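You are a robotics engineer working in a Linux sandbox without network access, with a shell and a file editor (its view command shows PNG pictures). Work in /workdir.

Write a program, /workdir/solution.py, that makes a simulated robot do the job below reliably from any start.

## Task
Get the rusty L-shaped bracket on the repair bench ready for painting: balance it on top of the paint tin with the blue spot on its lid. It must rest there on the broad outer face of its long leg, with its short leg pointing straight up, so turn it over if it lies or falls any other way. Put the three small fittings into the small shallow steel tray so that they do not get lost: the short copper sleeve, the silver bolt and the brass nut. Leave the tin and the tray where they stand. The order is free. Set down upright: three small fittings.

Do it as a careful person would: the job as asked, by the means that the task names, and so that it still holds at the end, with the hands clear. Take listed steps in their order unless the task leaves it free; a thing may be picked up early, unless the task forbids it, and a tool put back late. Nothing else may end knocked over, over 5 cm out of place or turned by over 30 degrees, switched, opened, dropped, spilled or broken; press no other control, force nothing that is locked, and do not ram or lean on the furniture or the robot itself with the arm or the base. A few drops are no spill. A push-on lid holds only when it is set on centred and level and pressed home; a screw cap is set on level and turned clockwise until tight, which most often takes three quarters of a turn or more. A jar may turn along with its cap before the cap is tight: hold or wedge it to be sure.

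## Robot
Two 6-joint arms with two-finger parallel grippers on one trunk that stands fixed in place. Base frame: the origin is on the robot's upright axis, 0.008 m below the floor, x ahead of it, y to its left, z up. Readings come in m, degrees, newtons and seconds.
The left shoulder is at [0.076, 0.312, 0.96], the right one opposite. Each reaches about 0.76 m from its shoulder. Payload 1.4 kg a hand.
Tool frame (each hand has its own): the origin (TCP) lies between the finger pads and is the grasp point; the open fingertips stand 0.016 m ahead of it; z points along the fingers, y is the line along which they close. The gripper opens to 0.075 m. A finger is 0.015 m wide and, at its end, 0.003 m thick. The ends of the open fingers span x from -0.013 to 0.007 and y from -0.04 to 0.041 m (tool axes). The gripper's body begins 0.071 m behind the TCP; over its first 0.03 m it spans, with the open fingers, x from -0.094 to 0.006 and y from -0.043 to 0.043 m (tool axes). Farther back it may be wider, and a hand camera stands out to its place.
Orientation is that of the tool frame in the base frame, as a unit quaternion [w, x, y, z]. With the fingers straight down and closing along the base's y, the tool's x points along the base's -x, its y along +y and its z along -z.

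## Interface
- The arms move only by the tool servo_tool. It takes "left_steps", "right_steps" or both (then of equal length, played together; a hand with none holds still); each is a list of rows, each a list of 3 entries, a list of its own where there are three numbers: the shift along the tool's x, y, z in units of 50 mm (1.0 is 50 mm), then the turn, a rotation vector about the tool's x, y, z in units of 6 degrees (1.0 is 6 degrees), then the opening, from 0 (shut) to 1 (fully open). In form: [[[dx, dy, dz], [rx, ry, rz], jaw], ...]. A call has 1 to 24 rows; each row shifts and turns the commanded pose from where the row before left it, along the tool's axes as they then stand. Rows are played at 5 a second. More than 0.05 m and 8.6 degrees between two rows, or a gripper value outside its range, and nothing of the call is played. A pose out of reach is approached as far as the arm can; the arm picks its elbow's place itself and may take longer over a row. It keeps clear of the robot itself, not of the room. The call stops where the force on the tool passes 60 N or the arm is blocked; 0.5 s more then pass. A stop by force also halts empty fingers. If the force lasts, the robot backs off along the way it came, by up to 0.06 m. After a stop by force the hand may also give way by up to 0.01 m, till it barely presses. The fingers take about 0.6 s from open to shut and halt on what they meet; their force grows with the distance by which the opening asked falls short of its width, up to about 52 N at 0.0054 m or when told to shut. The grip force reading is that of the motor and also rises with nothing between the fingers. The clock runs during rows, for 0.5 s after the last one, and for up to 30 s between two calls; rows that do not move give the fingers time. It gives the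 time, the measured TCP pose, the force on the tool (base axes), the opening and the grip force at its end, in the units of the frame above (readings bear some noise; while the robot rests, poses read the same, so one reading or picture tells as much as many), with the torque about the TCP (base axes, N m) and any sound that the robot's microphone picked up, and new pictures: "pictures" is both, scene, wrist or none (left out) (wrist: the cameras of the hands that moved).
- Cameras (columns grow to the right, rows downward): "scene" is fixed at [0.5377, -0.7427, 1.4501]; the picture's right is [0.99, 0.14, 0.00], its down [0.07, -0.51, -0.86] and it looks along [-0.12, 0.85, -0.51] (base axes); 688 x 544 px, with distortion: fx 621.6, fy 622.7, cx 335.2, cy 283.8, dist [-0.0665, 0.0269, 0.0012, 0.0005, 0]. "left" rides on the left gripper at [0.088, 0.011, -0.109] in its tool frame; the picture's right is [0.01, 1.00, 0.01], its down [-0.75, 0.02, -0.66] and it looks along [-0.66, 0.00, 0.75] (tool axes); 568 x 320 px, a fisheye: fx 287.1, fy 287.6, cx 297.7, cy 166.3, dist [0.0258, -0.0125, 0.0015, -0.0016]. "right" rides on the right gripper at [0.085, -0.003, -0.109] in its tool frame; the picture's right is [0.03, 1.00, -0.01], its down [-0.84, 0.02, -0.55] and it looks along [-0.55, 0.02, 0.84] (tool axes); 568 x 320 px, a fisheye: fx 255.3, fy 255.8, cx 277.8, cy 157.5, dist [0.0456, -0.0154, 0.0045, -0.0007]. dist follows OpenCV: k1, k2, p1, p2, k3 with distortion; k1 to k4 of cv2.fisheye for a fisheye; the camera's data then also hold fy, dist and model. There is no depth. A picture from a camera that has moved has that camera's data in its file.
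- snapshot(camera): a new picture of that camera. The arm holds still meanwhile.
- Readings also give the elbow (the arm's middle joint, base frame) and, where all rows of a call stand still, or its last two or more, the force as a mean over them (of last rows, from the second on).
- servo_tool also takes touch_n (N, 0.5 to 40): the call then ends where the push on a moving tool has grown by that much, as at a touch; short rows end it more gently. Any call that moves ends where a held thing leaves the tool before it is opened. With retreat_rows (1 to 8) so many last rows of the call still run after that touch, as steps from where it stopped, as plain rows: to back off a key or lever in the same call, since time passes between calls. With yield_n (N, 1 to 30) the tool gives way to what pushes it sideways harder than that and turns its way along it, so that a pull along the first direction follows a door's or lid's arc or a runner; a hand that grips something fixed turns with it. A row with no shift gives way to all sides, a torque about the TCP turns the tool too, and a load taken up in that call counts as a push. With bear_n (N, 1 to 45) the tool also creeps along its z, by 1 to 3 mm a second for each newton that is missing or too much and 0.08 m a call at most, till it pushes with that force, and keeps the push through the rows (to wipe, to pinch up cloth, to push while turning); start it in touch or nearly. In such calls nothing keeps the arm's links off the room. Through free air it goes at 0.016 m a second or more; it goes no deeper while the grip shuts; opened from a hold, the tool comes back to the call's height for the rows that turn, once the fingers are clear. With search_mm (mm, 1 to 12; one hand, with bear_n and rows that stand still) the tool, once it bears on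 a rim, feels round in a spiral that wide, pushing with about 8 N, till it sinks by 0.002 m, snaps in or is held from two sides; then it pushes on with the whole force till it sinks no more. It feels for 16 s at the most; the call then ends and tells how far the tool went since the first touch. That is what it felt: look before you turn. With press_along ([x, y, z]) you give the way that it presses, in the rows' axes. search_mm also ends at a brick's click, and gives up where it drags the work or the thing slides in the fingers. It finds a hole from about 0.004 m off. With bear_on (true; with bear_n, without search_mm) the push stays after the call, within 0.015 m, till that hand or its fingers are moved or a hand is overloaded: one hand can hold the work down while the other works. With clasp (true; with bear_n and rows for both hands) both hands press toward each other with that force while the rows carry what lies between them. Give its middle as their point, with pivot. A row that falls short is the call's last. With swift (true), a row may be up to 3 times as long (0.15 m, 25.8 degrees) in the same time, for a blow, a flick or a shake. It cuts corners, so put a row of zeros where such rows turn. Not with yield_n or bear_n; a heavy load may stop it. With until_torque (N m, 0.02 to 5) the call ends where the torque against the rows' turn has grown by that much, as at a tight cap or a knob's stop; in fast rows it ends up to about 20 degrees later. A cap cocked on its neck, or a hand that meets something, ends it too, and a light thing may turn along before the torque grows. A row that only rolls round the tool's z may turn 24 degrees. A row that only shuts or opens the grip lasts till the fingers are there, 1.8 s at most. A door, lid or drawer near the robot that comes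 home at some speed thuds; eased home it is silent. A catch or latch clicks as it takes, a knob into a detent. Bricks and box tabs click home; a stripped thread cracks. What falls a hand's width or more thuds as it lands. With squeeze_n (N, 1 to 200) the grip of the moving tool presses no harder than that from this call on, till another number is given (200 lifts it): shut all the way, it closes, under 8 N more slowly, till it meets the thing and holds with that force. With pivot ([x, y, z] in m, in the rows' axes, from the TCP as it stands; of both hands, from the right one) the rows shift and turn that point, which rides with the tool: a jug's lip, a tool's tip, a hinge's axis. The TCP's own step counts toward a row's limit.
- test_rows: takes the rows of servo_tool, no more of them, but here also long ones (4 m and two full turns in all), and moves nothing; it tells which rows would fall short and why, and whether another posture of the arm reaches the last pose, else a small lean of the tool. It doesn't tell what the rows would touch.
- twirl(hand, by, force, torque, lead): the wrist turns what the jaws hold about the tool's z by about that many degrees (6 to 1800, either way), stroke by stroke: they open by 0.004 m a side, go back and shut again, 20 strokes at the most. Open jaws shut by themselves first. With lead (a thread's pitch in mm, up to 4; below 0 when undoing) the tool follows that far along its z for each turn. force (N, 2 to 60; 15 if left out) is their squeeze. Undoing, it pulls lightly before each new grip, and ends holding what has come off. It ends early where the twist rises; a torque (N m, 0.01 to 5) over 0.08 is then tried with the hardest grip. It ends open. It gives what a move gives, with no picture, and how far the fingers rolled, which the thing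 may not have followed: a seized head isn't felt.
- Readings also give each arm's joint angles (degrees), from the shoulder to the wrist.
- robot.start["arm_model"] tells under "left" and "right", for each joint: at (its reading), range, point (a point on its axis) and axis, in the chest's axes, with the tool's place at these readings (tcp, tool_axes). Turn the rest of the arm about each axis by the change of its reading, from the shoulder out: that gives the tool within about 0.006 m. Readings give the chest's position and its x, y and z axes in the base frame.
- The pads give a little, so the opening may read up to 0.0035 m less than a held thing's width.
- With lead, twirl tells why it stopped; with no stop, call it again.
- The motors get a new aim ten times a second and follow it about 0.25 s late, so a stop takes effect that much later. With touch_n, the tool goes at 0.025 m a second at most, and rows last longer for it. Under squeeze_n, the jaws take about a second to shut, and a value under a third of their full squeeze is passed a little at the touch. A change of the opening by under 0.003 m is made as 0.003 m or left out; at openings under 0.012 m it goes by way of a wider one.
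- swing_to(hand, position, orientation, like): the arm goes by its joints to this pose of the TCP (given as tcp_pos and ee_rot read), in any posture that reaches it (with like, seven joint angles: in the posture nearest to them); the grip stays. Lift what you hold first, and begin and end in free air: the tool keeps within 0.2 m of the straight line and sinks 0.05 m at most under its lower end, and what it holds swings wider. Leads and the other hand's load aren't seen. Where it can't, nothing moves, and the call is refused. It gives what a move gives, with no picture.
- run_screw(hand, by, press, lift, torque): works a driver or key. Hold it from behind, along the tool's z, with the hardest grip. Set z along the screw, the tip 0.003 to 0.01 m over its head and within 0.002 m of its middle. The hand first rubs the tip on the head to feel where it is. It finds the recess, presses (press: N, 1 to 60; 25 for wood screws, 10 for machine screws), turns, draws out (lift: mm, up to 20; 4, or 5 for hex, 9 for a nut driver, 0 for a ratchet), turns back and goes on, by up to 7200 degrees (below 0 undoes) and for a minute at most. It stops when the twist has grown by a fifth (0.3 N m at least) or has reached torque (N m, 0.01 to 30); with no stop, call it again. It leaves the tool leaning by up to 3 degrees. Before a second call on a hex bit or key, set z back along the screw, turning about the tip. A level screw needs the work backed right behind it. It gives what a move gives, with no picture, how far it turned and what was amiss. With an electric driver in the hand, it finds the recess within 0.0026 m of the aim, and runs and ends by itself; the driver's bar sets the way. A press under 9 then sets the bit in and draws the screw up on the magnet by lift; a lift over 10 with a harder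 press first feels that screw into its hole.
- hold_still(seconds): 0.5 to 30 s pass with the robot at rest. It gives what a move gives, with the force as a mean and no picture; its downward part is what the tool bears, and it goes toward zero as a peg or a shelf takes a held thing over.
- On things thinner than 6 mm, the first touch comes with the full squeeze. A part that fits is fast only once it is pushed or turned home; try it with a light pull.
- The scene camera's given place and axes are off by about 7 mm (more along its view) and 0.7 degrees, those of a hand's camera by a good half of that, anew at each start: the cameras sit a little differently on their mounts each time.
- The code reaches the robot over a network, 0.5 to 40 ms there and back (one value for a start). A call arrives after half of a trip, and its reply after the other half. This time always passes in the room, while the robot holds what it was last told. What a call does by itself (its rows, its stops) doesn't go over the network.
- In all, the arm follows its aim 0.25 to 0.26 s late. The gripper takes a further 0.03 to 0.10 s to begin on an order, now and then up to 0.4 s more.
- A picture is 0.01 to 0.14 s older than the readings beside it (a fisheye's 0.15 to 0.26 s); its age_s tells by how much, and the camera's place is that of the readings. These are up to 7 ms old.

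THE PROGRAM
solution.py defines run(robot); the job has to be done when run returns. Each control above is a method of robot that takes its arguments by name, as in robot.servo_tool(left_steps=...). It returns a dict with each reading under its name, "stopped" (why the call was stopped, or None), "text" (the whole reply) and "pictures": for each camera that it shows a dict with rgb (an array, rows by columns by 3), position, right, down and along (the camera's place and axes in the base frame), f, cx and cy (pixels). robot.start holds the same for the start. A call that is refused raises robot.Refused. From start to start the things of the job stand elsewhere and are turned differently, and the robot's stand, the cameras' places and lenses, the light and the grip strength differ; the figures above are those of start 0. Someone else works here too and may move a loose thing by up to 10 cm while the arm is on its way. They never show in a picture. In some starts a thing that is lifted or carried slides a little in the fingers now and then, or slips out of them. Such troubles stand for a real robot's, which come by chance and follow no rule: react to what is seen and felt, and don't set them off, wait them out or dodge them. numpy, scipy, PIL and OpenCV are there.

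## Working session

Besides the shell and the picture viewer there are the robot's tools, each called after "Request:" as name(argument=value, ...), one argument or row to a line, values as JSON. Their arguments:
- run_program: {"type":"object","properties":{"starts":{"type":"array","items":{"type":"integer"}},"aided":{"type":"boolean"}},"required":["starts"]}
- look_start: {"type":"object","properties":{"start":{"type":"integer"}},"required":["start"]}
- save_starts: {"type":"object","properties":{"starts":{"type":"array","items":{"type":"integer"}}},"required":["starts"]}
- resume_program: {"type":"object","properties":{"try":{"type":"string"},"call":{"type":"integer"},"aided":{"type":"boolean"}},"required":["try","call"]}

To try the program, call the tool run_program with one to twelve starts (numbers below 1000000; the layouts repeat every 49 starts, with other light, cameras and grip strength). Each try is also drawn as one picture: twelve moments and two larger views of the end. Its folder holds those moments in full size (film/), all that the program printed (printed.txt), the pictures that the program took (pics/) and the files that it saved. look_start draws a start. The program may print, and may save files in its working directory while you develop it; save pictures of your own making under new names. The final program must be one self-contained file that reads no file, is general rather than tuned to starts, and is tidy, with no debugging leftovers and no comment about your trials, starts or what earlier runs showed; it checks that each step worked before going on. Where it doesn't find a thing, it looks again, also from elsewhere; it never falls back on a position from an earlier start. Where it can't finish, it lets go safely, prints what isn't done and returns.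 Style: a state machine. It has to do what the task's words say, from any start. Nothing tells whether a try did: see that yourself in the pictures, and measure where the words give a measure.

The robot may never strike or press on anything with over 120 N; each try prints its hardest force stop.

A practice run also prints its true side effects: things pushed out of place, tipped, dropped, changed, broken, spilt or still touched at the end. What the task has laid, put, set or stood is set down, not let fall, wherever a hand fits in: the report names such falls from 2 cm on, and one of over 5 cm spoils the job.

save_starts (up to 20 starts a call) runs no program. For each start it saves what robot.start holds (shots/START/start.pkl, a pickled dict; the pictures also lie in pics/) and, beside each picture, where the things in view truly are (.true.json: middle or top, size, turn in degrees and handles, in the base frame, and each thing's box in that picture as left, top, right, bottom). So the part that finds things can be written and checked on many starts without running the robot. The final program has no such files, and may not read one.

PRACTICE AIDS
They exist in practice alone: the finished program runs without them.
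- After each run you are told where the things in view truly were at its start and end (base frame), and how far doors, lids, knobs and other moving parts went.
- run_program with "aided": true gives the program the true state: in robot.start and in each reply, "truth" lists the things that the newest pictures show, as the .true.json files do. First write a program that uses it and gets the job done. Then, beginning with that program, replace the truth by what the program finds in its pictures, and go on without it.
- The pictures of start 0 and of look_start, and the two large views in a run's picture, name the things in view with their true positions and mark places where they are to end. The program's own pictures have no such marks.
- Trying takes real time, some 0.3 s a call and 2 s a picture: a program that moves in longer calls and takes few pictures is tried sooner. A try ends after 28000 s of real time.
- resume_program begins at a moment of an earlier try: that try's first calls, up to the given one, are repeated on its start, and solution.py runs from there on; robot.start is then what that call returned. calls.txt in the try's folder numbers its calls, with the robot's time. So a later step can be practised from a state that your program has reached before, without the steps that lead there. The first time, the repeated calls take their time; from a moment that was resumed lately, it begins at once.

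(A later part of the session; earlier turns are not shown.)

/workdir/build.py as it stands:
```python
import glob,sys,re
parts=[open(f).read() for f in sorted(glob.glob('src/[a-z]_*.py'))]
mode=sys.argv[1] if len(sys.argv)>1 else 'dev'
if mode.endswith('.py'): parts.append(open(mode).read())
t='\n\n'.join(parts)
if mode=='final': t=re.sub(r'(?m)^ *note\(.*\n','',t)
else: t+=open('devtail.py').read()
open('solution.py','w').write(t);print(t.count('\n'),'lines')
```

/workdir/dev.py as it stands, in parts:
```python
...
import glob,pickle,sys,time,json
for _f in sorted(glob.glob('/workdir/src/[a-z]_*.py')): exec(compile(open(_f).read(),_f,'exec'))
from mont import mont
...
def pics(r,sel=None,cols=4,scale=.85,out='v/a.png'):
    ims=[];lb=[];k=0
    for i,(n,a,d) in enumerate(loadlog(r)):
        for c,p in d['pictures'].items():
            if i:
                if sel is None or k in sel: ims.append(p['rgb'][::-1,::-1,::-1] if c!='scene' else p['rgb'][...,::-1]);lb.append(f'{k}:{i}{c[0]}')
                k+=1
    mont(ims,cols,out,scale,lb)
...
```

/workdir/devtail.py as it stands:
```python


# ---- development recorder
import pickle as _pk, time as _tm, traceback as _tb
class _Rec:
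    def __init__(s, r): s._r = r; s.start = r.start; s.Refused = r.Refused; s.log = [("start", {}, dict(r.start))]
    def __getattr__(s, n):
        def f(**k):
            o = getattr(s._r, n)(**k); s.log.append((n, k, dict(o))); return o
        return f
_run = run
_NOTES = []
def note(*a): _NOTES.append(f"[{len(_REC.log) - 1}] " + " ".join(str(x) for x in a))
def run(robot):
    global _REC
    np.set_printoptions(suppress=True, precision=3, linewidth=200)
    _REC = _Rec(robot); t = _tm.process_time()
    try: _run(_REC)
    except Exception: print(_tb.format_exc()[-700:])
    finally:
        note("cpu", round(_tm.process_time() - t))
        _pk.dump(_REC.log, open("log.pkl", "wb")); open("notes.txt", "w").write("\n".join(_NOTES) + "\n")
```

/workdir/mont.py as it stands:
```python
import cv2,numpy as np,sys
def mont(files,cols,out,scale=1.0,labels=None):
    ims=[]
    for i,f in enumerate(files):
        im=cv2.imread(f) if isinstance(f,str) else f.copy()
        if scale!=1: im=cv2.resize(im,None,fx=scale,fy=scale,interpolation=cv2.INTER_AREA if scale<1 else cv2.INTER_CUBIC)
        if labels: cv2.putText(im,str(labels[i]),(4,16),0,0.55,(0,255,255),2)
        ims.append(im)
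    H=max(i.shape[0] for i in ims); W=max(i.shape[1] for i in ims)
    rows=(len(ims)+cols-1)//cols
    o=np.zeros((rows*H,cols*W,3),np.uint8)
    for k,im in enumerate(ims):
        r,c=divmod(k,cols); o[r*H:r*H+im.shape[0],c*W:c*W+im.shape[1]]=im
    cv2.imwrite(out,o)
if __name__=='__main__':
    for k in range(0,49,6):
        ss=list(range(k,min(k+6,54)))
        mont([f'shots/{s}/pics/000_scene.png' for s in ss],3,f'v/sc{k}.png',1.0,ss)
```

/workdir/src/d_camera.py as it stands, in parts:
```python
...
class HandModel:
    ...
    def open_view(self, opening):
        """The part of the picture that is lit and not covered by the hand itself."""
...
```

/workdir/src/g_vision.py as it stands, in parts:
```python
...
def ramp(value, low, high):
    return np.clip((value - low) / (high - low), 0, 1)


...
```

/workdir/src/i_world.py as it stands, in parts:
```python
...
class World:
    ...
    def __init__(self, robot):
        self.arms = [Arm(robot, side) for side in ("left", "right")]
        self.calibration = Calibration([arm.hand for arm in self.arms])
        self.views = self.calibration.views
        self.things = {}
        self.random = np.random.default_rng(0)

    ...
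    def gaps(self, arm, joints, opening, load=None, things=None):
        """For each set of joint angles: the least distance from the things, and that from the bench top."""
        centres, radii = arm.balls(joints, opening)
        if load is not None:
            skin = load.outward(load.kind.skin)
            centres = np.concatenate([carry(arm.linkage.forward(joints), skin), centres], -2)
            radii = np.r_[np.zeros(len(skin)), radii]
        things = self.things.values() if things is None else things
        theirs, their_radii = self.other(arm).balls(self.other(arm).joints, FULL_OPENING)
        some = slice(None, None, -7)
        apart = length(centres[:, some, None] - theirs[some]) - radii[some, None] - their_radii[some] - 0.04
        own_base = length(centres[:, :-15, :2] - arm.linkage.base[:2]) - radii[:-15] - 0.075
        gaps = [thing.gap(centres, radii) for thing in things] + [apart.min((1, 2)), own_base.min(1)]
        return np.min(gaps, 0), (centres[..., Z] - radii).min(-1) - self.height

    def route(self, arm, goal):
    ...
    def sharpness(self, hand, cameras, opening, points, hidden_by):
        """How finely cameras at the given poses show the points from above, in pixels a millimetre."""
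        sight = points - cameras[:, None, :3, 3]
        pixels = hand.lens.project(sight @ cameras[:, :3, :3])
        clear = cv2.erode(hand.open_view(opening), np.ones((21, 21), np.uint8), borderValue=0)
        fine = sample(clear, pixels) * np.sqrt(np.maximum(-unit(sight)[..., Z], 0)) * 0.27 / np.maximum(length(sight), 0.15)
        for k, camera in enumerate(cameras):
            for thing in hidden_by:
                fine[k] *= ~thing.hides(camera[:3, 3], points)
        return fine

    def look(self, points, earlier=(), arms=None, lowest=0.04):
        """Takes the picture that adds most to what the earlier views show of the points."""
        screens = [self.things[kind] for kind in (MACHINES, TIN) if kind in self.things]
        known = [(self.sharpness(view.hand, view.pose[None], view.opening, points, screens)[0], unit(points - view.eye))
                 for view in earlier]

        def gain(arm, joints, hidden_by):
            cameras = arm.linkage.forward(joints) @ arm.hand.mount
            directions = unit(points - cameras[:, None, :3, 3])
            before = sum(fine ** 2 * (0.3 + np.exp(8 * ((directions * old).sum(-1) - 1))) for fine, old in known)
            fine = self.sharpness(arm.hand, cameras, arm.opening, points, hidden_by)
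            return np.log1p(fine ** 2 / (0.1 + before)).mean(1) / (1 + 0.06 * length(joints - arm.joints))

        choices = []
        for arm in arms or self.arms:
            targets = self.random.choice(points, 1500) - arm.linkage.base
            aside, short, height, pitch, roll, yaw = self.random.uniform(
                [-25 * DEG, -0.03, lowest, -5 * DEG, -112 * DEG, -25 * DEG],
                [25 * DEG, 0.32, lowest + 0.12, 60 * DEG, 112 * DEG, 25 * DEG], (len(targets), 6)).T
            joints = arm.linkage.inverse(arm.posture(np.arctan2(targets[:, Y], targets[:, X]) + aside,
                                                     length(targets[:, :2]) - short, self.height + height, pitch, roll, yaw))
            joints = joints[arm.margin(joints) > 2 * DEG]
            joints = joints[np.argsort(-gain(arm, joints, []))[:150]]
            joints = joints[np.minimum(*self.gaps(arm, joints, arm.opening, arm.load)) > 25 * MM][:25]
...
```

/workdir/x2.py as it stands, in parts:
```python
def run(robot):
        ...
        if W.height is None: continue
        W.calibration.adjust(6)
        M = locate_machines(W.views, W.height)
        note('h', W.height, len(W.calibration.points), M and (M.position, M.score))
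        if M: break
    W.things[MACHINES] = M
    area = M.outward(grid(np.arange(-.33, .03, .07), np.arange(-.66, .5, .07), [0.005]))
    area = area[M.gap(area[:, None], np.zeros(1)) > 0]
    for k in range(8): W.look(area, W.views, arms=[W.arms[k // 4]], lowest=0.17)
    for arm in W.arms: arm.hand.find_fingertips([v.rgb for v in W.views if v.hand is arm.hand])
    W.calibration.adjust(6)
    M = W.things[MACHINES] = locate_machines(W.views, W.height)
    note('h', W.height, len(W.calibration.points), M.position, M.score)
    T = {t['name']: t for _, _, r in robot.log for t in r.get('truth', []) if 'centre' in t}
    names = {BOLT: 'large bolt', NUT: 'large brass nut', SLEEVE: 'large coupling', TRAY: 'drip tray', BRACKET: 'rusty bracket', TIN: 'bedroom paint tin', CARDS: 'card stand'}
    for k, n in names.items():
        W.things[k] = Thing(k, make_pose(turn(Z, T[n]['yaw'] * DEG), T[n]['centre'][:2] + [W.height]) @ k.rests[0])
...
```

Request:
run_program(
  starts=[0],
  aided=true,
)

```text
start 0: the program ran to its end; ended at 178 s after 68 calls; force stops 0; side effects: none; picture: runs/010_start0/film.png
truly, at the start (base frame, m): rusty bracket middle [0.501, -0.231, 0.938], turned -104.0 degrees; bedroom paint tin middle [0.621, -0.143, 0.969], turned 164.0 degrees; large bolt middle [0.654, 0.139, 0.914], turned 21.0 degrees; drip tray top [0.45, 0.078, 0.912], turned -11.0 degrees; large brass nut middle [0.559, 0.24, 0.913], turned 140.0 degrees; large coupling middle [0.669, 0.108, 0.92], turned -108.0 degrees; expired card middle [0.481, 0.535, 0.961], turned -31.0 degrees; expired card middle [0.493, 0.556, 0.961], turned -31.0 degrees; expired card middle [0.506, 0.577, 0.961], turned -31.0 degrees; card stand middle [0.501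, 0.569, 0.923], turned -31.0 degrees; expired card middle [0.522, 0.603, 0.961], turned -31.0 degrees; drip tray middle [0.45, 0.078, 0.915], turned -11.0 degrees; wire wheel middle [0.638, -0.505, 1.058], turned to 0.0 degrees (shut 0.0, open 360.0); wire wheel switch middle [0.562, -0.657, 0.953], turned to -0.0 degrees (shut 0.0, open 50.0)
truly, at the end (base frame, m): rusty bracket middle [0.501, -0.231, 0.938], turned -104.0 degrees; bedroom paint tin middle [0.621, -0.143, 0.969], turned 164.0 degrees; large bolt middle [0.654, 0.139, 0.914], turned 21.0 degrees; drip tray top [0.45, 0.078, 0.912], turned -11.0 degrees; large brass nut middle [0.559, 0.24, 0.913], turned 140.0 degrees; large coupling middle [0.669, 0.108, 0.92], turned -108.0 degrees; drip tray middle [0.45, 0.078, 0.915], turned -11.0 degrees; ultrasonic cleaner start button middle [0.727, -0.143, 0.948], slid to -0.0 (shut 0.0, open 0.004); paint shaker start button middle [0.694, 0.186, 0.958], slid to -0.0 (shut 0.0, open 0.004); cleaner tank middle [0.827, -0.075, 1.01], turned -86.0 degrees; ultrasonic cleaner middle [0.827, -0.075, 0.945], turned -86.0 degrees; paint shaker door middle [0.686, 0.259, 1.113], turned to 0.0 degrees (shut 0.0, open 110.0); wire wheel middle [0.638, -0.505, 1.058], turned to 0.0 degrees (shut 0.0, open 360.0); wire wheel switch middle [0.562, -0.657, 0.953], turned to -0.0 degrees (shut 0.0, open 50.0)
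truly, parts that move: wire wheel turns from 0 (shut) to 360 (open) degrees: 0 at the start, 0 to 0 on the way, 0 at the end; wire wheel switch turns from 0 (shut) to 50 (open) degrees: -0 at the start, -0 to -0 on the way, -0 at the end; shredder switch turns from 0 (shut) to 50 (open) degrees: 0 at the start, 0 to 0 on the way, 0 at the end; paint shaker door turns from 0 (shut) to 110 (open) degrees: 0 at the start, 0 to 0 on the way, 0 at the end; paint shaker start button slides from 0 (shut) to 4 (open) mm: -0 at the start, -0 to -0 on the way, -0 at the end; ultrasonic cleaner start button slides from 0 (shut) to 4 (open) mm: -0 at the start, -0 to -0 on the way, -0 at the end; paint shaker cradle turns from -12 (shut) to 12 (open) degrees: 0 at the start, 0 to 0 on the way, 0 at the end; paint shaker clamp slides from 0 (shut) to 36 (open) mm: 0 at the start, 0 to 0 on the way, 0 at the end
```

```bash
cd /workdir; cat runs/010_start*/notes.txt; python -c "
from dev import *
pics('010_start0',range(10,30),cols=4,scale=.85)"
```

```text
[28] h 0.9053383197565266 63 (array([0.689, 0.194, 0.905]), array([6.773, 5.383, 1.607, 3.296, 3.641], dtype=float32))
[46] h 0.9018359024574127 124 [0.692 0.189 0.902] [9.497 6.376 2.017 7.575 3.932]
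[50] silver bolt 18
[52] silver bolt 19
[54] brass nut 20
[56] brass nut 21
[58] copper sleeve 22
[61] copper sleeve 23
[64] steel tray 24
[66] rusty bracket 25
[68] paint tin 26
[68] cpu 18
```

View /workdir/v/a.png

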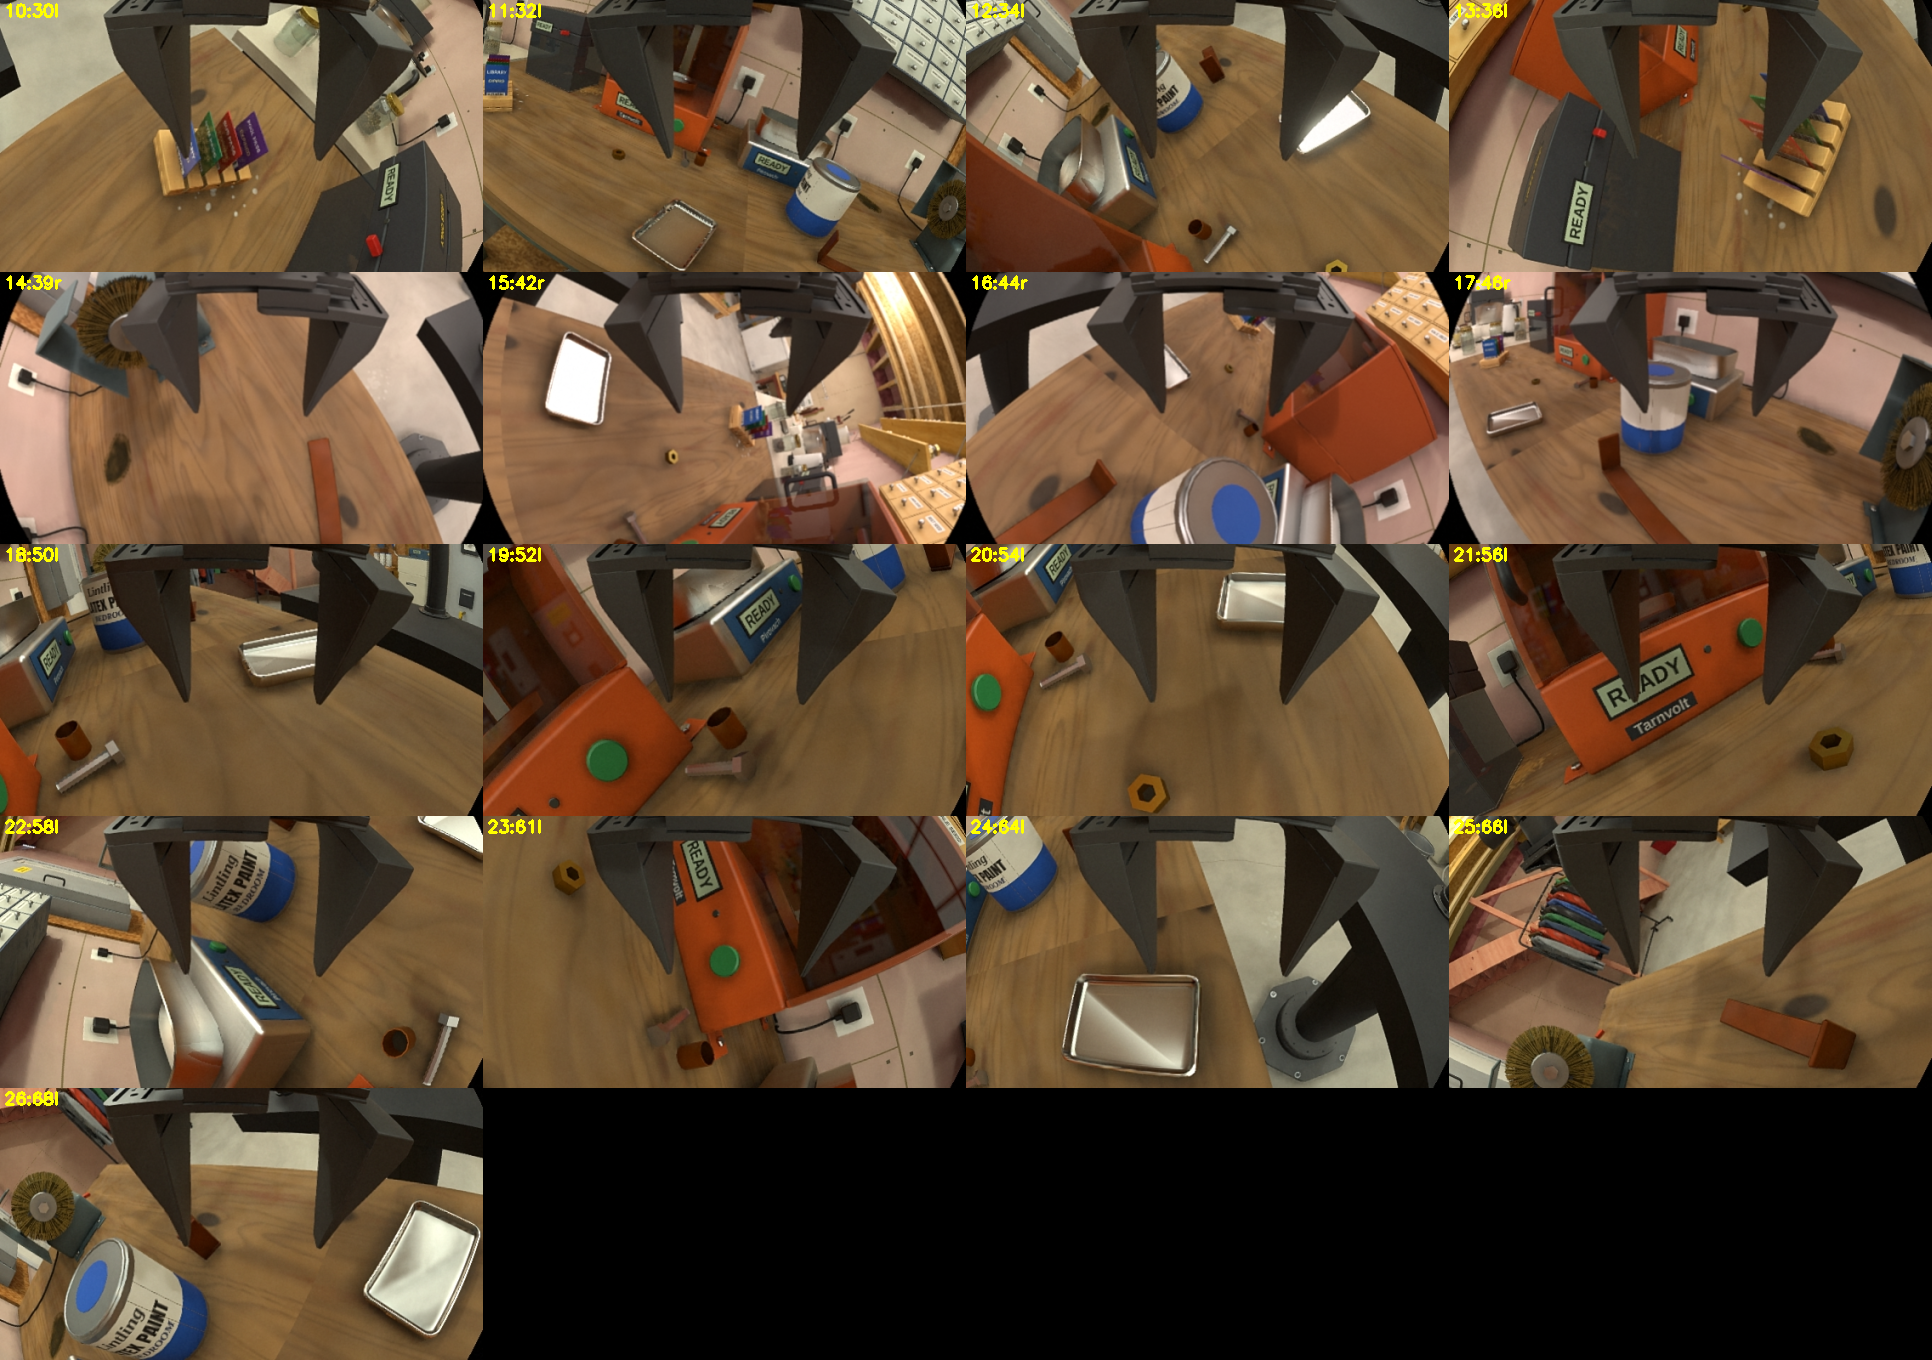

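```bash
cd /workdir; cat > ed.py <<'E'
import glob
def rep(a,b,n=1):
    hits=[f for f in glob.glob('/workdir/src/[a-z]_*.py') if a in open(f).read()]
    assert len(hits)==1,(a[:60],hits)
    t=open(hits[0]).read();assert n==0 or t.count(a)==n,(a[:60],t.count(a));open(hits[0],'w').write(t.replace(a,b))
def cut(a,b,new):
    hits=[f for f in glob.glob('/workdir/src/[a-z]_*.py') if a in open(f).read()]
    assert len(hits)==1,(a[:60],hits)
    t=open(hits[0]).read();assert t.count(a)==1,a;i=t.index(a);j=t.index(b,i+1) if b else len(t);open(hits[0],'w').write(t[:i]+new+t[j:])
E
python - <<'E'
from ed import *
rep("        self.random = np","        self.unseen_height = 0.0\n        self.random = np")
rep(".min(-1) - self.height\n",".min(-1) - self.height - self.unseen_height\n")
rep("arms=None, lowest=0.04):","arms=None):")
rep("        choices = []\n","        choices = []\n        lowest = self.unseen_height + 0.04\n")
rep("""        clear = cv2.erode(hand.open_view(opening), np.ones((21, 21), np.uint8), borderValue=0)
""","""        clear = ramp(ndimage.distance_transform_edt(np.pad(hand.open_view(opening), 1))[1:-1, 1:-1], 5, 25)
""")
E
sed -i 's/, lowest=0.17//; s/^    for k in range(8): W.look/    W.unseen_height = 0.125\n&/; s/^    T = {t/    W.unseen_height = 0\n&/' x2.py; python build.py x2.py
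```

```text
948 lines
```

Request:
run_program(
  starts=[1,3,6,8,14,19,27,40],
  aided=true,
)

```text
start 1: the program ran to its end; ended at 177 s after 69 calls; force stops 0; side effects: none; picture: runs/011_start1/film.png
truly, at the start (base frame, m): rusty bracket middle [0.441, -0.149, 0.923], turned -72.0 degrees; bedroom paint tin middle [0.481, 0.05, 0.954], turned -82.0 degrees; large bolt middle [0.481, 0.437, 0.899], turned 141.0 degrees; drip tray top [0.489, 0.237, 0.897], turned -5.0 degrees; large brass nut middle [0.622, 0.189, 0.898], turned 101.0 degrees; large coupling middle [0.58, 0.436, 0.905], turned 161.0 degrees; drip tray middle [0.489, 0.237, 0.9], turned -5.0 degrees; expired card middle [0.59, 0.562, 0.946], turned -146.0 degrees; card stand middle [0.568, 0.595, 0.908], turned -146.0 degrees; expired card middle [0.573, 0.588, 0.946], turned -146.0 degrees; expired card middle [0.559, 0.608, 0.946], turned -146.0 degrees; wire wheel middle [0.623, -0.497, 1.043], turned to 0.0 degrees (shut 0.0, open 360.0); expired card middle [0.545, 0.628, 0.946], turned -146.0 degrees; wire wheel switch middle [0.539, -0.644, 0.938], turned to -0.0 degrees (shut 0.0, open 50.0); paint shaker start button middle [0.713, 0.19, 0.943], slid to -0.0 (shut 0.0, open 0.004)
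truly, at the end (base frame, m): rusty bracket middle [0.441, -0.149, 0.923], turned -72.0 degrees; bedroom paint tin middle [0.481, 0.05, 0.954], turned -82.0 degrees; large bolt middle [0.481, 0.437, 0.899], turned 141.0 degrees; drip tray top [0.489, 0.237, 0.897], turned -5.0 degrees; large brass nut middle [0.622, 0.189, 0.898], turned 101.0 degrees; large coupling middle [0.58, 0.436, 0.905], turned 161.0 degrees; drip tray middle [0.489, 0.237, 0.9], turned -5.0 degrees; wire wheel middle [0.623, -0.497, 1.043], turned to 0.0 degrees (shut 0.0, open 360.0); paint shaker start button middle [0.713, 0.19, 0.943], slid to -0.0 (shut 0.0, open 0.004); wire wheel switch middle [0.539, -0.644, 0.938], turned to -0.0 degrees (shut 0.0, open 50.0); paint shaker door middle [0.71, 0.265, 1.098], turned to 0.0 degrees (shut 0.0, open 110.0)
truly, parts that move: wire wheel turns from 0 (shut) to 360 (open) degrees: 0 at the start, 0 to 0 on the way, 0 at the end; wire wheel switch turns from 0 (shut) to 50 (open) degrees: -0 at the start, -0 to -0 on the way, -0 at the end; paint shaker start button slides from 0 (shut) to 4 (open) mm: -0 at the start, -0 to -0 on the way, -0 at the end; paint shaker door turns from 0 (shut) to 110 (open) degrees: 0 at the start, 0 to 0 on the way, 0 at the end; shredder switch turns from 0 (shut) to 50 (open) degrees: 0 at the start, 0 to 0 on the way, 0 at the end; ultrasonic cleaner start button slides from 0 (shut) to 4 (open) mm: -0 at the start, -0 to -0 on the way, -0 at the end; paint shaker clamp slides from 0 (shut) to 36 (open) mm: 0 at the start, 0 to 0 on the way, 0 at the end; paint shaker cradle turns from -12 (shut) to 12 (open) degrees: 0 at the start, 0 to 0 on the way, 0 at the end

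start 3: the program ran to its end; ended at 121 s after 51 calls; force stops 0; side effects: none; picture: runs/011_start3/film.png
truly, at the start (base frame, m): rusty bracket middle [0.399, -0.3, 0.927], turned -132.0 degrees; bedroom paint tin middle [0.387, -0.123, 0.958], turned -149.0 degrees; large bolt middle [0.509, 0.173, 0.903], turned -161.0 degrees; drip tray top [0.383, 0.047, 0.901], turned -115.0 degrees; large brass nut middle [0.496, 0.327, 0.902], turned 53.0 degrees; large coupling middle [0.575, 0.175, 0.909], turned 138.0 degrees; drip tray middle [0.383, 0.047, 0.904], turned -115.0 degrees; wire wheel middle [0.543, -0.556, 1.047], turned to 0.0 degrees (shut 0.0, open 360.0); expired card middle [0.506, 0.554, 0.95], turned -130.0 degrees; expired card middle [0.525, 0.538, 0.95], turned -130.0 degrees; wire wheel switch middle [0.45, -0.697, 0.942], turned to -0.0 degrees (shut 0.0, open 50.0); expired card middle [0.544, 0.523, 0.95], turned -130.0 degrees; expired card middle [0.568, 0.503, 0.95], turned -130.0 degrees; card stand middle [0.537, 0.528, 0.912], turned -130.0 degrees; paint shaker door middle [0.677, 0.199, 1.102], turned to 0.0 degrees (shut 0.0, open 110.0); paint shaker start button middle [0.676, 0.124, 0.947], slid to -0.0 (shut 0.0, open 0.004)
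truly, at the end (base frame, m): rusty bracket middle [0.399, -0.3, 0.927], turned -132.0 degrees; bedroom paint tin middle [0.387, -0.123, 0.958], turned -149.0 degrees; large bolt middle [0.509, 0.173, 0.903], turned -161.0 degrees; drip tray top [0.383, 0.047, 0.901], turned -115.0 degrees; large brass nut middle [0.496, 0.327, 0.902], turned 53.0 degrees; large coupling middle [0.575, 0.175, 0.909], turned 138.0 degrees; drip tray middle [0.383, 0.047, 0.904], turned -115.0 degrees; wire wheel middle [0.543, -0.556, 1.047], turned to 0.0 degrees (shut 0.0, open 360.0); wire wheel switch middle [0.45, -0.697, 0.942], turned to -0.0 degrees (shut 0.0, open 50.0); ultrasonic cleaner start button middle [0.672, -0.206, 0.937], slid to -0.0 (shut 0.0, open 0.004); paint shaker start button middle [0.676, 0.124, 0.947], slid to -0.0 (shut 0.0, open 0.004); paint shaker door middle [0.677, 0.199, 1.102], turned to 0.0 degrees (shut 0.0, open 110.0); cleaner tank middle [0.78, -0.15, 1.0], turned -92.0 degrees; ultrasonic cleaner middle [0.78, -0.15, 0.935], turned -92.0 degrees
truly, parts that move: wire wheel turns from 0 (shut) to 360 (open) degrees: 0 at the start, 0 to 0 on the way, 0 at the end; wire wheel switch turns from 0 (shut) to 50 (open) degrees: -0 at the start, -0 to -0 on the way, -0 at the end; paint shaker door turns from 0 (shut) to 110 (open) degrees: 0 at the start, 0 to 0 on the way, 0 at the end; paint shaker start button slides from 0 (shut) to 4 (open) mm: -0 at the start, -0 to -0 on the way, -0 at the end; shredder switch turns from 0 (shut) to 50 (open) degrees: 0 at the start, 0 to 0 on the way, 0 at the end; ultrasonic cleaner start button slides from 0 (shut) to 4 (open) mm: -0 at the start, -0 to -0 on the way, -0 at the end; paint shaker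 cradle turns from -12 (shut) to 12 (open) degrees: 0 at the start, 0 to 0 on the way, 0 at the end; paint shaker clamp slides from 0 (shut) to 36 (open) mm: 0 at the start, 0 to 0 on the way, 0 at the end

start 6: the program ran to its end; ended at 133 s after 53 calls; force stops 0; side effects: none; picture: runs/011_start6/film.png
truly, at the start (base frame, m): rusty bracket middle [0.547, -0.533, 0.937], turned -108.0 degrees; bedroom paint tin middle [0.603, -0.352, 0.968], turned -40.0 degrees; large bolt middle [0.69, -0.037, 0.913], turned -58.0 degrees; drip tray top [0.509, -0.099, 0.911], turned 65.0 degrees; large brass nut middle [0.605, 0.083, 0.912], turned -130.0 degrees; large coupling middle [0.522, 0.072, 0.92], turned 169.0 degrees; expired card middle [0.446, 0.569, 0.96], turned -102.0 degrees; card stand middle [0.485, 0.56, 0.922], turned -102.0 degrees; wire wheel switch middle [0.539, -0.738, 0.952], turned to -0.0 degrees (shut 0.0, open 50.0); expired card middle [0.47, 0.564, 0.96], turned -102.0 degrees; expired card middle [0.494, 0.558, 0.96], turned -102.0 degrees; expired card middle [0.524, 0.552, 0.96], turned -102.0 degrees; wire wheel middle [0.624, -0.591, 1.058], turned to 0.0 degrees (shut 0.0, open 360.0); drip tray middle [0.509, -0.099, 0.914], turned 65.0 degrees
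truly, at the end (base frame, m): rusty bracket middle [0.547, -0.533, 0.937], turned -108.0 degrees; bedroom paint tin middle [0.603, -0.352, 0.968], turned -40.0 degrees; large bolt middle [0.69, -0.037, 0.913], turned -58.0 degrees; drip tray top [0.509, -0.099, 0.911], turned 65.0 degrees; large brass nut middle [0.605, 0.083, 0.912], turned -130.0 degrees; large coupling middle [0.522, 0.072, 0.92], turned 169.0 degrees; expired card middle [0.446, 0.569, 0.96], turned -102.0 degrees; ultrasonic cleaner start button middle [0.733, -0.234, 0.947], slid to -0.0 (shut 0.0, open 0.004); expired card middle [0.47, 0.564, 0.96], turned -102.0 degrees; expired card middle [0.494, 0.558, 0.96], turned -102.0 degrees; wire wheel middle [0.624, -0.591, 1.058], turned to 0.0 degrees (shut 0.0, open 360.0); drip tray middle [0.509, -0.099, 0.914], turned 65.0 degrees; card stand middle [0.485, 0.56, 0.922], turned -102.0 degrees; expired card middle [0.524, 0.552, 0.96], turned -102.0 degrees; cleaner tank middle [0.837, -0.172, 1.01], turned -89.0 degrees; ultrasonic cleaner middle [0.837, -0.172, 0.945], turned -89.0 degrees
truly, parts that move: wire wheel switch turns from 0 (shut) to 50 (open) degrees: -0 at the start, -0 to -0 on the way, -0 at the end; wire wheel turns from 0 (shut) to 360 (open) degrees: 0 at the start, 0 to 0 on the way, 0 at the end; shredder switch turns from 0 (shut) to 50 (open) degrees: 0 at the start, 0 to 0 on the way, 0 at the end; paint shaker door turns from 0 (shut) to 110 (open) degrees: 0 at the start, 0 to 0 on the way, 0 at the end; paint shaker start button slides from 0 (shut) to 4 (open) mm: -0 at the start, -0 to -0 on the way, -0 at the end; ultrasonic cleaner start button slides from 0 (shut) to 4 (open) mm: -0 at the start, -0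 to -0 on the way, -0 at the end; paint shaker cradle turns from -12 (shut) to 12 (open) degrees: 0 at the start, 0 to 0 on the way, 0 at the end; paint shaker clamp slides from 0 (shut) to 36 (open) mm: 0 at the start, 0 to 0 on the way, 0 at the end

start 8: the program ran to its end; ended at 112 s after 47 calls; force stops 0; side effects: none; picture: runs/011_start8/film.png
truly, at the start (base frame, m): rusty bracket middle [0.054, -0.798, 0.935], turned 82.0 degrees; bedroom paint tin middle [0.25, -0.752, 0.966], turned -142.0 degrees; large bolt middle [0.447, -0.631, 0.911], turned -157.0 degrees; drip tray top [0.276, -0.554, 0.909], turned 24.0 degrees; large brass nut middle [0.474, -0.345, 0.91], turned -95.0 degrees; large coupling middle [0.493, -0.596, 0.917], turned 89.0 degrees; drip tray middle [0.276, -0.554, 0.912], turned 24.0 degrees; expired card middle [0.649, -0.281, 0.958], turned -94.0 degrees; expired card middle [0.674, -0.282, 0.958], turned -94.0 degrees; card stand middle [0.689, -0.284, 0.92], turned -94.0 degrees; expired card middle [0.698, -0.284, 0.958], turned -94.0 degrees; expired card middle [0.729, -0.287, 0.958], turned -94.0 degrees
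truly, at the end (base frame, m): rusty bracket middle [0.054, -0.798, 0.935], turned 82.0 degrees; bedroom paint tin middle [0.25, -0.752, 0.966], turned -142.0 degrees; large bolt middle [0.447, -0.631, 0.911], turned -157.0 degrees; drip tray top [0.276, -0.554, 0.909], turned 24.0 degrees; large brass nut middle [0.474, -0.345, 0.91], turned -95.0 degrees; large coupling middle [0.493, -0.596, 0.917], turned 89.0 degrees; drip tray middle [0.276, -0.554, 0.912], turned 24.0 degrees; ultrasonic cleaner start button middle [0.214, -0.887, 0.945], slid to -0.0 (shut 0.0, open 0.004); paint shaker start button middle [0.455, -0.662, 0.955], slid to -0.0 (shut 0.0, open 0.004); cleaner tank middle [0.328, -0.926, 1.008], turned -139.0 degrees; ultrasonic cleaner middle [0.328, -0.926, 0.943], turned -139.0 degrees; paint shaker door middle [0.51, -0.612, 1.11], turned to 0.0 degrees (shut 0.0, open 110.0); paint shaker clamp middle [0.586, -0.705, 1.185], slid to 0.0 (shut 0.0, open 0.036); paint shaker cradle middle [0.622, -0.746, 1.068], turned to 0.0 degrees (shut -12.0, open 12.0); paint shaker plug middle [0.573, -0.978, 1.065], turned -139.0 degrees; paint shaker cord middle [0.587, -0.936, 0.938]
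truly, parts that move: paint shaker door turns from 0 (shut) to 110 (open) degrees: 0 at the start, 0 to 0 on the way, 0 at the end; paint shaker start button slides from 0 (shut) to 4 (open) mm: -0 at the start, -0 to -0 on the way, -0 at the end; paint shaker clamp slides from 0 (shut) to 36 (open) mm: 0 at the start, 0 to 0 on the way, 0 at the end; paint shaker cradle turns from -12 (shut) to 12 (open) degrees: 0 at the start, 0 to 0 on the way, 0 at the end; shredder switch turns from 0 (shut) to 50 (open) degrees: 0 at the start, 0 to 0 on the way, 0 at the end; ultrasonic cleaner start button slides from 0 (shut) to 4 (open) mm: -0 at the start, -0 to -0 on the way, -0 at the end; wire wheel turns from 0 (shut) to 360 (open) degrees: 0 at the start, 0 to 0 on the way, 0 at the end; wire wheel switch turns from 0 (shut) to 50 (open) degrees: -0 at the start, -0 to -0 on the way, -0 at the end

start 14: the program ran to its end; ended at 166 s after 65 calls; force stops 0; side effects: none; picture: runs/011_start14/film.png
truly, at the start (base frame, m): rusty bracket middle [0.617, -0.153, 0.93], turned 51.0 degrees; bedroom paint tin middle [0.478, -0.011, 0.961], turned -115.0 degrees; large bolt middle [0.575, 0.076, 0.906], turned -112.0 degrees; drip tray top [0.476, 0.237, 0.904], turned 69.0 degrees; large brass nut middle [0.586, 0.303, 0.905], turned -113.0 degrees; large coupling middle [0.724, 0.198, 0.913], turned -143.0 degrees; drip tray middle [0.476, 0.237, 0.907], turned 69.0 degrees; expired card middle [0.561, 0.519, 0.953], turned -127.0 degrees; card stand middle [0.593, 0.495, 0.915], turned -127.0 degrees; expired card middle [0.581, 0.504, 0.953], turned -127.0 degrees; expired card middle [0.601, 0.49, 0.953], turned -127.0 degrees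; expired card middle [0.625, 0.471, 0.953], turned -127.0 degrees; ultrasonic cleaner start button middle [0.718, -0.296, 0.94], slid to -0.0 (shut 0.0, open 0.004)
truly, at the end (base frame, m): rusty bracket middle [0.617, -0.153, 0.93], turned 51.0 degrees; bedroom paint tin middle [0.478, -0.011, 0.961], turned -115.0 degrees; large bolt middle [0.575, 0.076, 0.906], turned -112.0 degrees; drip tray top [0.476, 0.237, 0.904], turned 69.0 degrees; large brass nut middle [0.586, 0.303, 0.905], turned -113.0 degrees; large coupling middle [0.724, 0.198, 0.913], turned -143.0 degrees; expired card middle [0.561, 0.519, 0.953], turned -127.0 degrees; expired card middle [0.581, 0.504, 0.953], turned -127.0 degrees; expired card middle [0.601, 0.49, 0.953], turned -127.0 degrees; drip tray middle [0.476, 0.237, 0.907], turned 69.0 degrees; card stand middle [0.593, 0.495, 0.915], turned -127.0 degrees; expired card middle [0.625, 0.471, 0.953], turned -127.0 degrees; paint shaker start button middle [0.728, 0.034, 0.95], slid to -0.0 (shut 0.0, open 0.004); ultrasonic cleaner start button middle [0.718, -0.296, 0.94], slid to -0.0 (shut 0.0, open 0.004); paint shaker door middle [0.73, 0.108, 1.105], turned to 0.0 degrees (shut 0.0, open 110.0)
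truly, parts that move: ultrasonic cleaner start button slides from 0 (shut) to 4 (open) mm: -0 at the start, -0 to -0 on the way, -0 at the end; wire wheel turns from 0 (shut) to 360 (open) degrees: 0 at the start, 0 to 0 on the way, 0 at the end; wire wheel switch turns from 0 (shut) to 50 (open) degrees: -0 at the start, -0 to -0 on the way, -0 at the end; paint shaker door turns from 0 (shut) to 110 (open) degrees: 0 at the start, 0 to 0 on the way, 0 at the end; shredder switch turns from 0 (shut) to 50 (open) degrees: 0 at the start, 0 to 0 on the way, 0 at the end; paint shaker start button slides from 0 (shut) to 4 (open) mm: -0 at the start, -0 to -0 on the way, -0 at the end; paint shaker clamp slides from 0 (shut) to 36 (open) mm: 0 at the start, 0 to 0 on the way, 0 at the end; paint shaker cradle turns from -12 (shut) to 12 (open) degrees: 0 at the start, 0 to 0 on the way, 0 at the end

start 19: the program ran to its end; ended at 117 s after 50 calls; force stops 0; side effects: none; picture: runs/011_start19/film.png
truly, at the start (base frame, m): rusty bracket middle [0.521, -0.243, 0.935], turned 48.0 degrees; bedroom paint tin middle [0.706, -0.078, 0.966], turned -25.0 degrees; large bolt middle [0.712, 0.009, 0.911], turned 6.0 degrees; drip tray top [0.534, 0.154, 0.909], turned -15.0 degrees; large brass nut middle [0.662, 0.136, 0.91], turned 86.0 degrees; large coupling middle [0.717, 0.115, 0.917], turned 106.0 degrees; drip tray middle [0.534, 0.154, 0.912], turned -15.0 degrees; card stand middle [0.591, 0.378, 0.92], turned -142.0 degrees; expired card middle [0.567, 0.409, 0.958], turned -142.0 degrees; expired card middle [0.582, 0.39, 0.958], turned -142.0 degrees; expired card middle [0.597, 0.37, 0.958], turned -142.0 degrees;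 expired card middle [0.616, 0.346, 0.958], turned -142.0 degrees
truly, at the end (base frame, m): rusty bracket middle [0.521, -0.243, 0.935], turned 48.0 degrees; bedroom paint tin middle [0.706, -0.078, 0.966], turned -25.0 degrees; large bolt middle [0.712, 0.009, 0.911], turned 6.0 degrees; drip tray top [0.534, 0.154, 0.909], turned -15.0 degrees; large brass nut middle [0.662, 0.136, 0.91], turned 86.0 degrees; large coupling middle [0.677, 0.066, 0.917], turned 101.0 degrees; paint shaker start button middle [0.79, -0.015, 0.955], slid to -0.0 (shut 0.0, open 0.004); paint shaker door middle [0.791, 0.059, 1.11], turned to 0.0 degrees (shut 0.0, open 110.0); ultrasonic cleaner start button middle [0.786, -0.345, 0.945], slid to -0.0 (shut 0.0, open 0.004); cleaner tank middle [0.893, -0.289, 1.008], turned -92.0 degrees; ultrasonic cleaner middle [0.893, -0.289, 0.942], turned -92.0 degrees; paint shaker clamp middle [0.912, 0.05, 1.184], slid to 0.0 (shut 0.0, open 0.036); drip tray middle [0.534, 0.154, 0.912], turned -15.0 degrees; expired card middle [0.567, 0.409, 0.958], turned -142.0 degrees; paint shaker cradle middle [0.966, 0.048, 1.067], turned to 0.0 degrees (shut -12.0, open 12.0); expired card middle [0.582, 0.39, 0.958], turned -142.0 degrees
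truly, parts that move: wire wheel turns from 0 (shut) to 360 (open) degrees: 0 at the start, 0 to 0 on the way, 0 at the end; paint shaker start button slides from 0 (shut) to 4 (open) mm: -0 at the start, -0 to -0 on the way, -0 at the end; paint shaker door turns from 0 (shut) to 110 (open) degrees: 0 at the start, 0 to 0 on the way, 0 at the end; ultrasonic cleaner start button slides from 0 (shut) to 4 (open) mm: -0 at the start, -0 to -0 on the way, -0 at the end; paint shaker clamp slides from 0 (shut) to 36 (open) mm: 0 at the start, 0 to 0 on the way, 0 at the end; paint shaker cradle turns from -12 (shut) to 12 (open) degrees: 0 at the start, 0 to 0 on the way, 0 at the end; shredder switch turns from 0 (shut) to 50 (open) degrees: 0 at the start, 0 to 0 on the way, 0 at the end

start 27: the program ran to its end; ended at 187 s after 71 calls; force stops 0; side effects: none; picture: runs/011_start27/film.png
truly, at the start (base frame, m): rusty bracket middle [0.685, -0.279, 0.925], turned 81.0 degrees; bedroom paint tin middle [0.465, 0.001, 0.956], turned -141.0 degrees; large bolt middle [0.615, 0.305, 0.901], turned -177.0 degrees; drip tray top [0.572, 0.214, 0.899], turned 75.0 degrees; large brass nut middle [0.669, 0.043, 0.9], turned 76.0 degrees; large coupling middle [0.664, 0.333, 0.908], turned -159.0 degrees; drip tray middle [0.572, 0.214, 0.902], turned 75.0 degrees; expired card middle [0.499, 0.499, 0.948], turned -129.0 degrees; card stand middle [0.53, 0.473, 0.91], turned -129.0 degrees; expired card middle [0.518, 0.483, 0.948], turned -129.0 degrees; expired card middle [0.537, 0.468, 0.948], turned -129.0 degrees; expired card middle [0.56, 0.448, 0.948], turned -129.0 degrees
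truly, at the end (base frame, m): rusty bracket middle [0.685, -0.279, 0.925], turned 81.0 degrees; bedroom paint tin middle [0.465, 0.001, 0.956], turned -141.0 degrees; large bolt middle [0.615, 0.305, 0.901], turned -177.0 degrees; drip tray top [0.572, 0.214, 0.899], turned 75.0 degrees; large brass nut middle [0.669, 0.043, 0.9], turned 76.0 degrees; large coupling middle [0.664, 0.333, 0.908], turned -159.0 degrees; expired card middle [0.499, 0.499, 0.948], turned -129.0 degrees; expired card middle [0.518, 0.483, 0.948], turned -129.0 degrees; expired card middle [0.537, 0.468, 0.948], turned -129.0 degrees; drip tray middle [0.572, 0.214, 0.902], turned 75.0 degrees; paint shaker start button middle [0.733, 0.037, 0.945], slid to -0.0 (shut 0.0, open 0.004); card stand middle [0.53, 0.473, 0.91], turned -129.0 degrees; paint shaker door middle [0.724, 0.11, 1.1], turned to 0.0 degrees (shut 0.0, open 110.0); expired card middle [0.56, 0.448, 0.948], turned -129.0 degrees; ultrasonic cleaner start button middle [0.776, -0.29, 0.935], slid to -0.0 (shut 0.0, open 0.004); shredder switch middle [0.716, 0.407, 1.053], turned to 0.0 degrees (shut 0.0, open 50.0)
truly, parts that move: shredder switch turns from 0 (shut) to 50 (open) degrees: 0 at the start, 0 to 0 on the way, 0 at the end; paint shaker door turns from 0 (shut) to 110 (open) degrees: 0 at the start, 0 to 0 on the way, 0 at the end; wire wheel turns from 0 (shut) to 360 (open) degrees: 0 at the start, 0 to 0 on the way, 0 at the end; paint shaker clamp slides from 0 (shut) to 36 (open) mm: 0 at the start, 0 to 0 on the way, 0 at the end; paint shaker start button slides from 0 (shut) to 4 (open) mm: -0 at the start, -0 to -0 on the way, -0 at the end; paint shaker cradle turns from -12 (shut) to 12 (open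) degrees: 0 at the start, 0 to 0 on the way, 0 at the end; wire wheel switch turns from 0 (shut) to 50 (open) degrees: -0 at the start, -0 to -0 on the way, -0 at the end; ultrasonic cleaner start button slides from 0 (shut) to 4 (open) mm: -0 at the start, -0 to -0 on the way, -0 at the end

start 40: the program ran to its end; ended at 137 s after 53 calls; force stops 0; side effects: none; picture: runs/011_start40/film.png
truly, at the start (base frame, m): rusty bracket middle [0.644, -0.174, 0.939], turned -5.0 degrees; bedroom paint tin middle [0.738, -0.041, 0.97], turned 68.0 degrees; large bolt middle [0.771, 0.131, 0.915], turned 118.0 degrees; drip tray top [0.535, 0.196, 0.913], turned -94.0 degrees; large brass nut middle [0.517, 0.326, 0.914], turned -146.0 degrees; large coupling middle [0.796, 0.197, 0.921], turned 74.0 degrees; drip tray middle [0.535, 0.196, 0.916], turned -94.0 degrees; wire wheel switch middle [0.556, -0.624, 0.954], turned to -0.0 degrees (shut 0.0, open 50.0); wire wheel middle [0.654, -0.487, 1.059], turned to 0.0 degrees (shut 0.0, open 360.0); card stand middle [0.613, 0.68, 0.924], turned -124.0 degrees; paint shaker start button middle [0.812, 0.188, 0.959], slid to -0.0 (shut 0.0, open 0.004); expired card middle [0.646, 0.658, 0.962], turned -124.0 degrees; expired card middle [0.621, 0.675, 0.962], turned -124.0 degrees; expired card middle [0.6, 0.689, 0.962], turned -124.0 degrees; expired card middle [0.58, 0.703, 0.962], turned -124.0 degrees
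truly, at the end (base frame, m): rusty bracket middle [0.644, -0.174, 0.939], turned -5.0 degrees; bedroom paint tin middle [0.738, -0.041, 0.97], turned 68.0 degrees; large bolt middle [0.771, 0.131, 0.915], turned 118.0 degrees; drip tray top [0.535, 0.196, 0.913], turned -94.0 degrees; large brass nut middle [0.517, 0.326, 0.914], turned -146.0 degrees; large coupling middle [0.796, 0.197, 0.921], turned 74.0 degrees; drip tray middle [0.535, 0.196, 0.916], turned -94.0 degrees; paint shaker start button middle [0.812, 0.188, 0.959], slid to -0.0 (shut 0.0, open 0.004); ultrasonic cleaner start button middle [0.796, -0.142, 0.949], slid to -0.0 (shut 0.0, open 0.004); paint shaker door middle [0.816, 0.262, 1.114], turned to 0.0 degrees (shut 0.0, open 110.0); cleaner tank middle [0.905, -0.09, 1.012], turned -94.0 degrees; wire wheel switch middle [0.556, -0.624, 0.954], turned to -0.0 degrees (shut 0.0, open 50.0); ultrasonic cleaner middle [0.905, -0.09, 0.947], turned -94.0 degrees; wire wheel middle [0.654, -0.487, 1.059], turned to 0.0 degrees (shut 0.0, open 360.0); paint shaker clamp middle [0.936, 0.249, 1.188], slid to 0.0 (shut 0.0, open 0.036)
truly, parts that move: wire wheel switch turns from 0 (shut) to 50 (open) degrees: -0 at the start, -0 to -0 on the way, -0 at the end; wire wheel turns from 0 (shut) to 360 (open) degrees: 0 at the start, 0 to 0 on the way, 0 at the end; paint shaker start button slides from 0 (shut) to 4 (open) mm: -0 at the start, -0 to -0 on the way, -0 at the end; paint shaker door turns from 0 (shut) to 110 (open) degrees: 0 at the start, 0 to 0 on the way, 0 at the end; paint shaker cradle turns from -12 (shut) to 12 (open) degrees: 0 at the start, 0 to 0 on the way, 0 at the end; ultrasonic cleaner start button slides from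 0 (shut) to 4 (open) mm: -0 at the start, -0 to -0 on the way, -0 at the end; paint shaker clamp slides from 0 (shut) to 36 (open) mm: 0 at the start, 0 to 0 on the way, 0 at the end; shredder switch turns from 0 (shut) to 50 (open) degrees: 0 at the start, 0 to 0 on the way, 0 at the end
```

```bash
cd /workdir; grep -h " h " runs/011_start*/notes.txt | cut -c1-120
```

```text
[28] h 0.8932543026614918 43 (array([0.715, 0.162, 0.893]), array([6.036, 4.218, 5.161, 2.351, 3.745], dtype=float32))
[47] h 0.8936232395009305 128 [0.723 0.156 0.894] [10.369  7.554  8.778  4.781  3.878]
[28] h 0.893511252728006 62 (array([0.725, 0.025, 0.894]), array([6.101, 3.757, 4.808, 2.576, 2.665], dtype=float32))
[40] h 0.8950686572328274 118 [0.726 0.023 0.895] [8.664 5.609 6.177 5.43  4.785]
[28] h 0.9035049056159152 40 (array([ 0.781, -0.029,  0.904]), array([3.596, 2.159, 3.632, 3.298, 1.682], dtype=float32)
[28] h 0.9035147917254528 40 [ 0.781 -0.03   0.904] [3.601 2.146 3.628 3.371 1.663]
[28] h 0.8883656034457517 83 (array([0.733, 0.017, 0.888]), array([6.555, 5.035, 5.088, 3.364, 1.607], dtype=float32))
[46] h 0.8888707108134217 156 [0.735 0.012 0.889] [10.273  7.04   8.492  7.232  4.475]
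[28] h 0.8978307728606806 80 (array([0.658, 0.145, 0.898]), array([6.6  , 4.016, 5.142, 0.94 , 2.066], dtype=float32))
[28] h 0.8978144273963294 80 [0.658 0.145 0.898] [6.6   4.017 5.137 0.937 2.065]
[28] h 0.9057537831790581 30 (array([0.814, 0.163, 0.906]), array([4.828, 4.472, 3.432, 0.933, 3.694], dtype=float32))
[28] h 0.9057512647775096 30 [0.814 0.163 0.906] [4.824 4.489 3.452 0.926 3.665]
[28] h 0.9074880582109597 46 (array([0.714, 0.084, 0.907]), array([6.42 , 4.375, 6.276, 0.962, 1.893], dtype=float32))
[28] h 0.9071670215024162 45 [0.714 0.084 0.907] [6.422 4.347 6.322 0.967 1.896]
[28] h 0.8978836122278843 14 (array([ 0.464, -0.661,  0.898]), array([3.309, 2.483, 0.003, 1.63 , 0.   ], dtype=float32)
[28] h 0.897825352995678 14 [ 0.464 -0.661  0.898] [3.31  2.484 0.003 1.635 0.   ]
```

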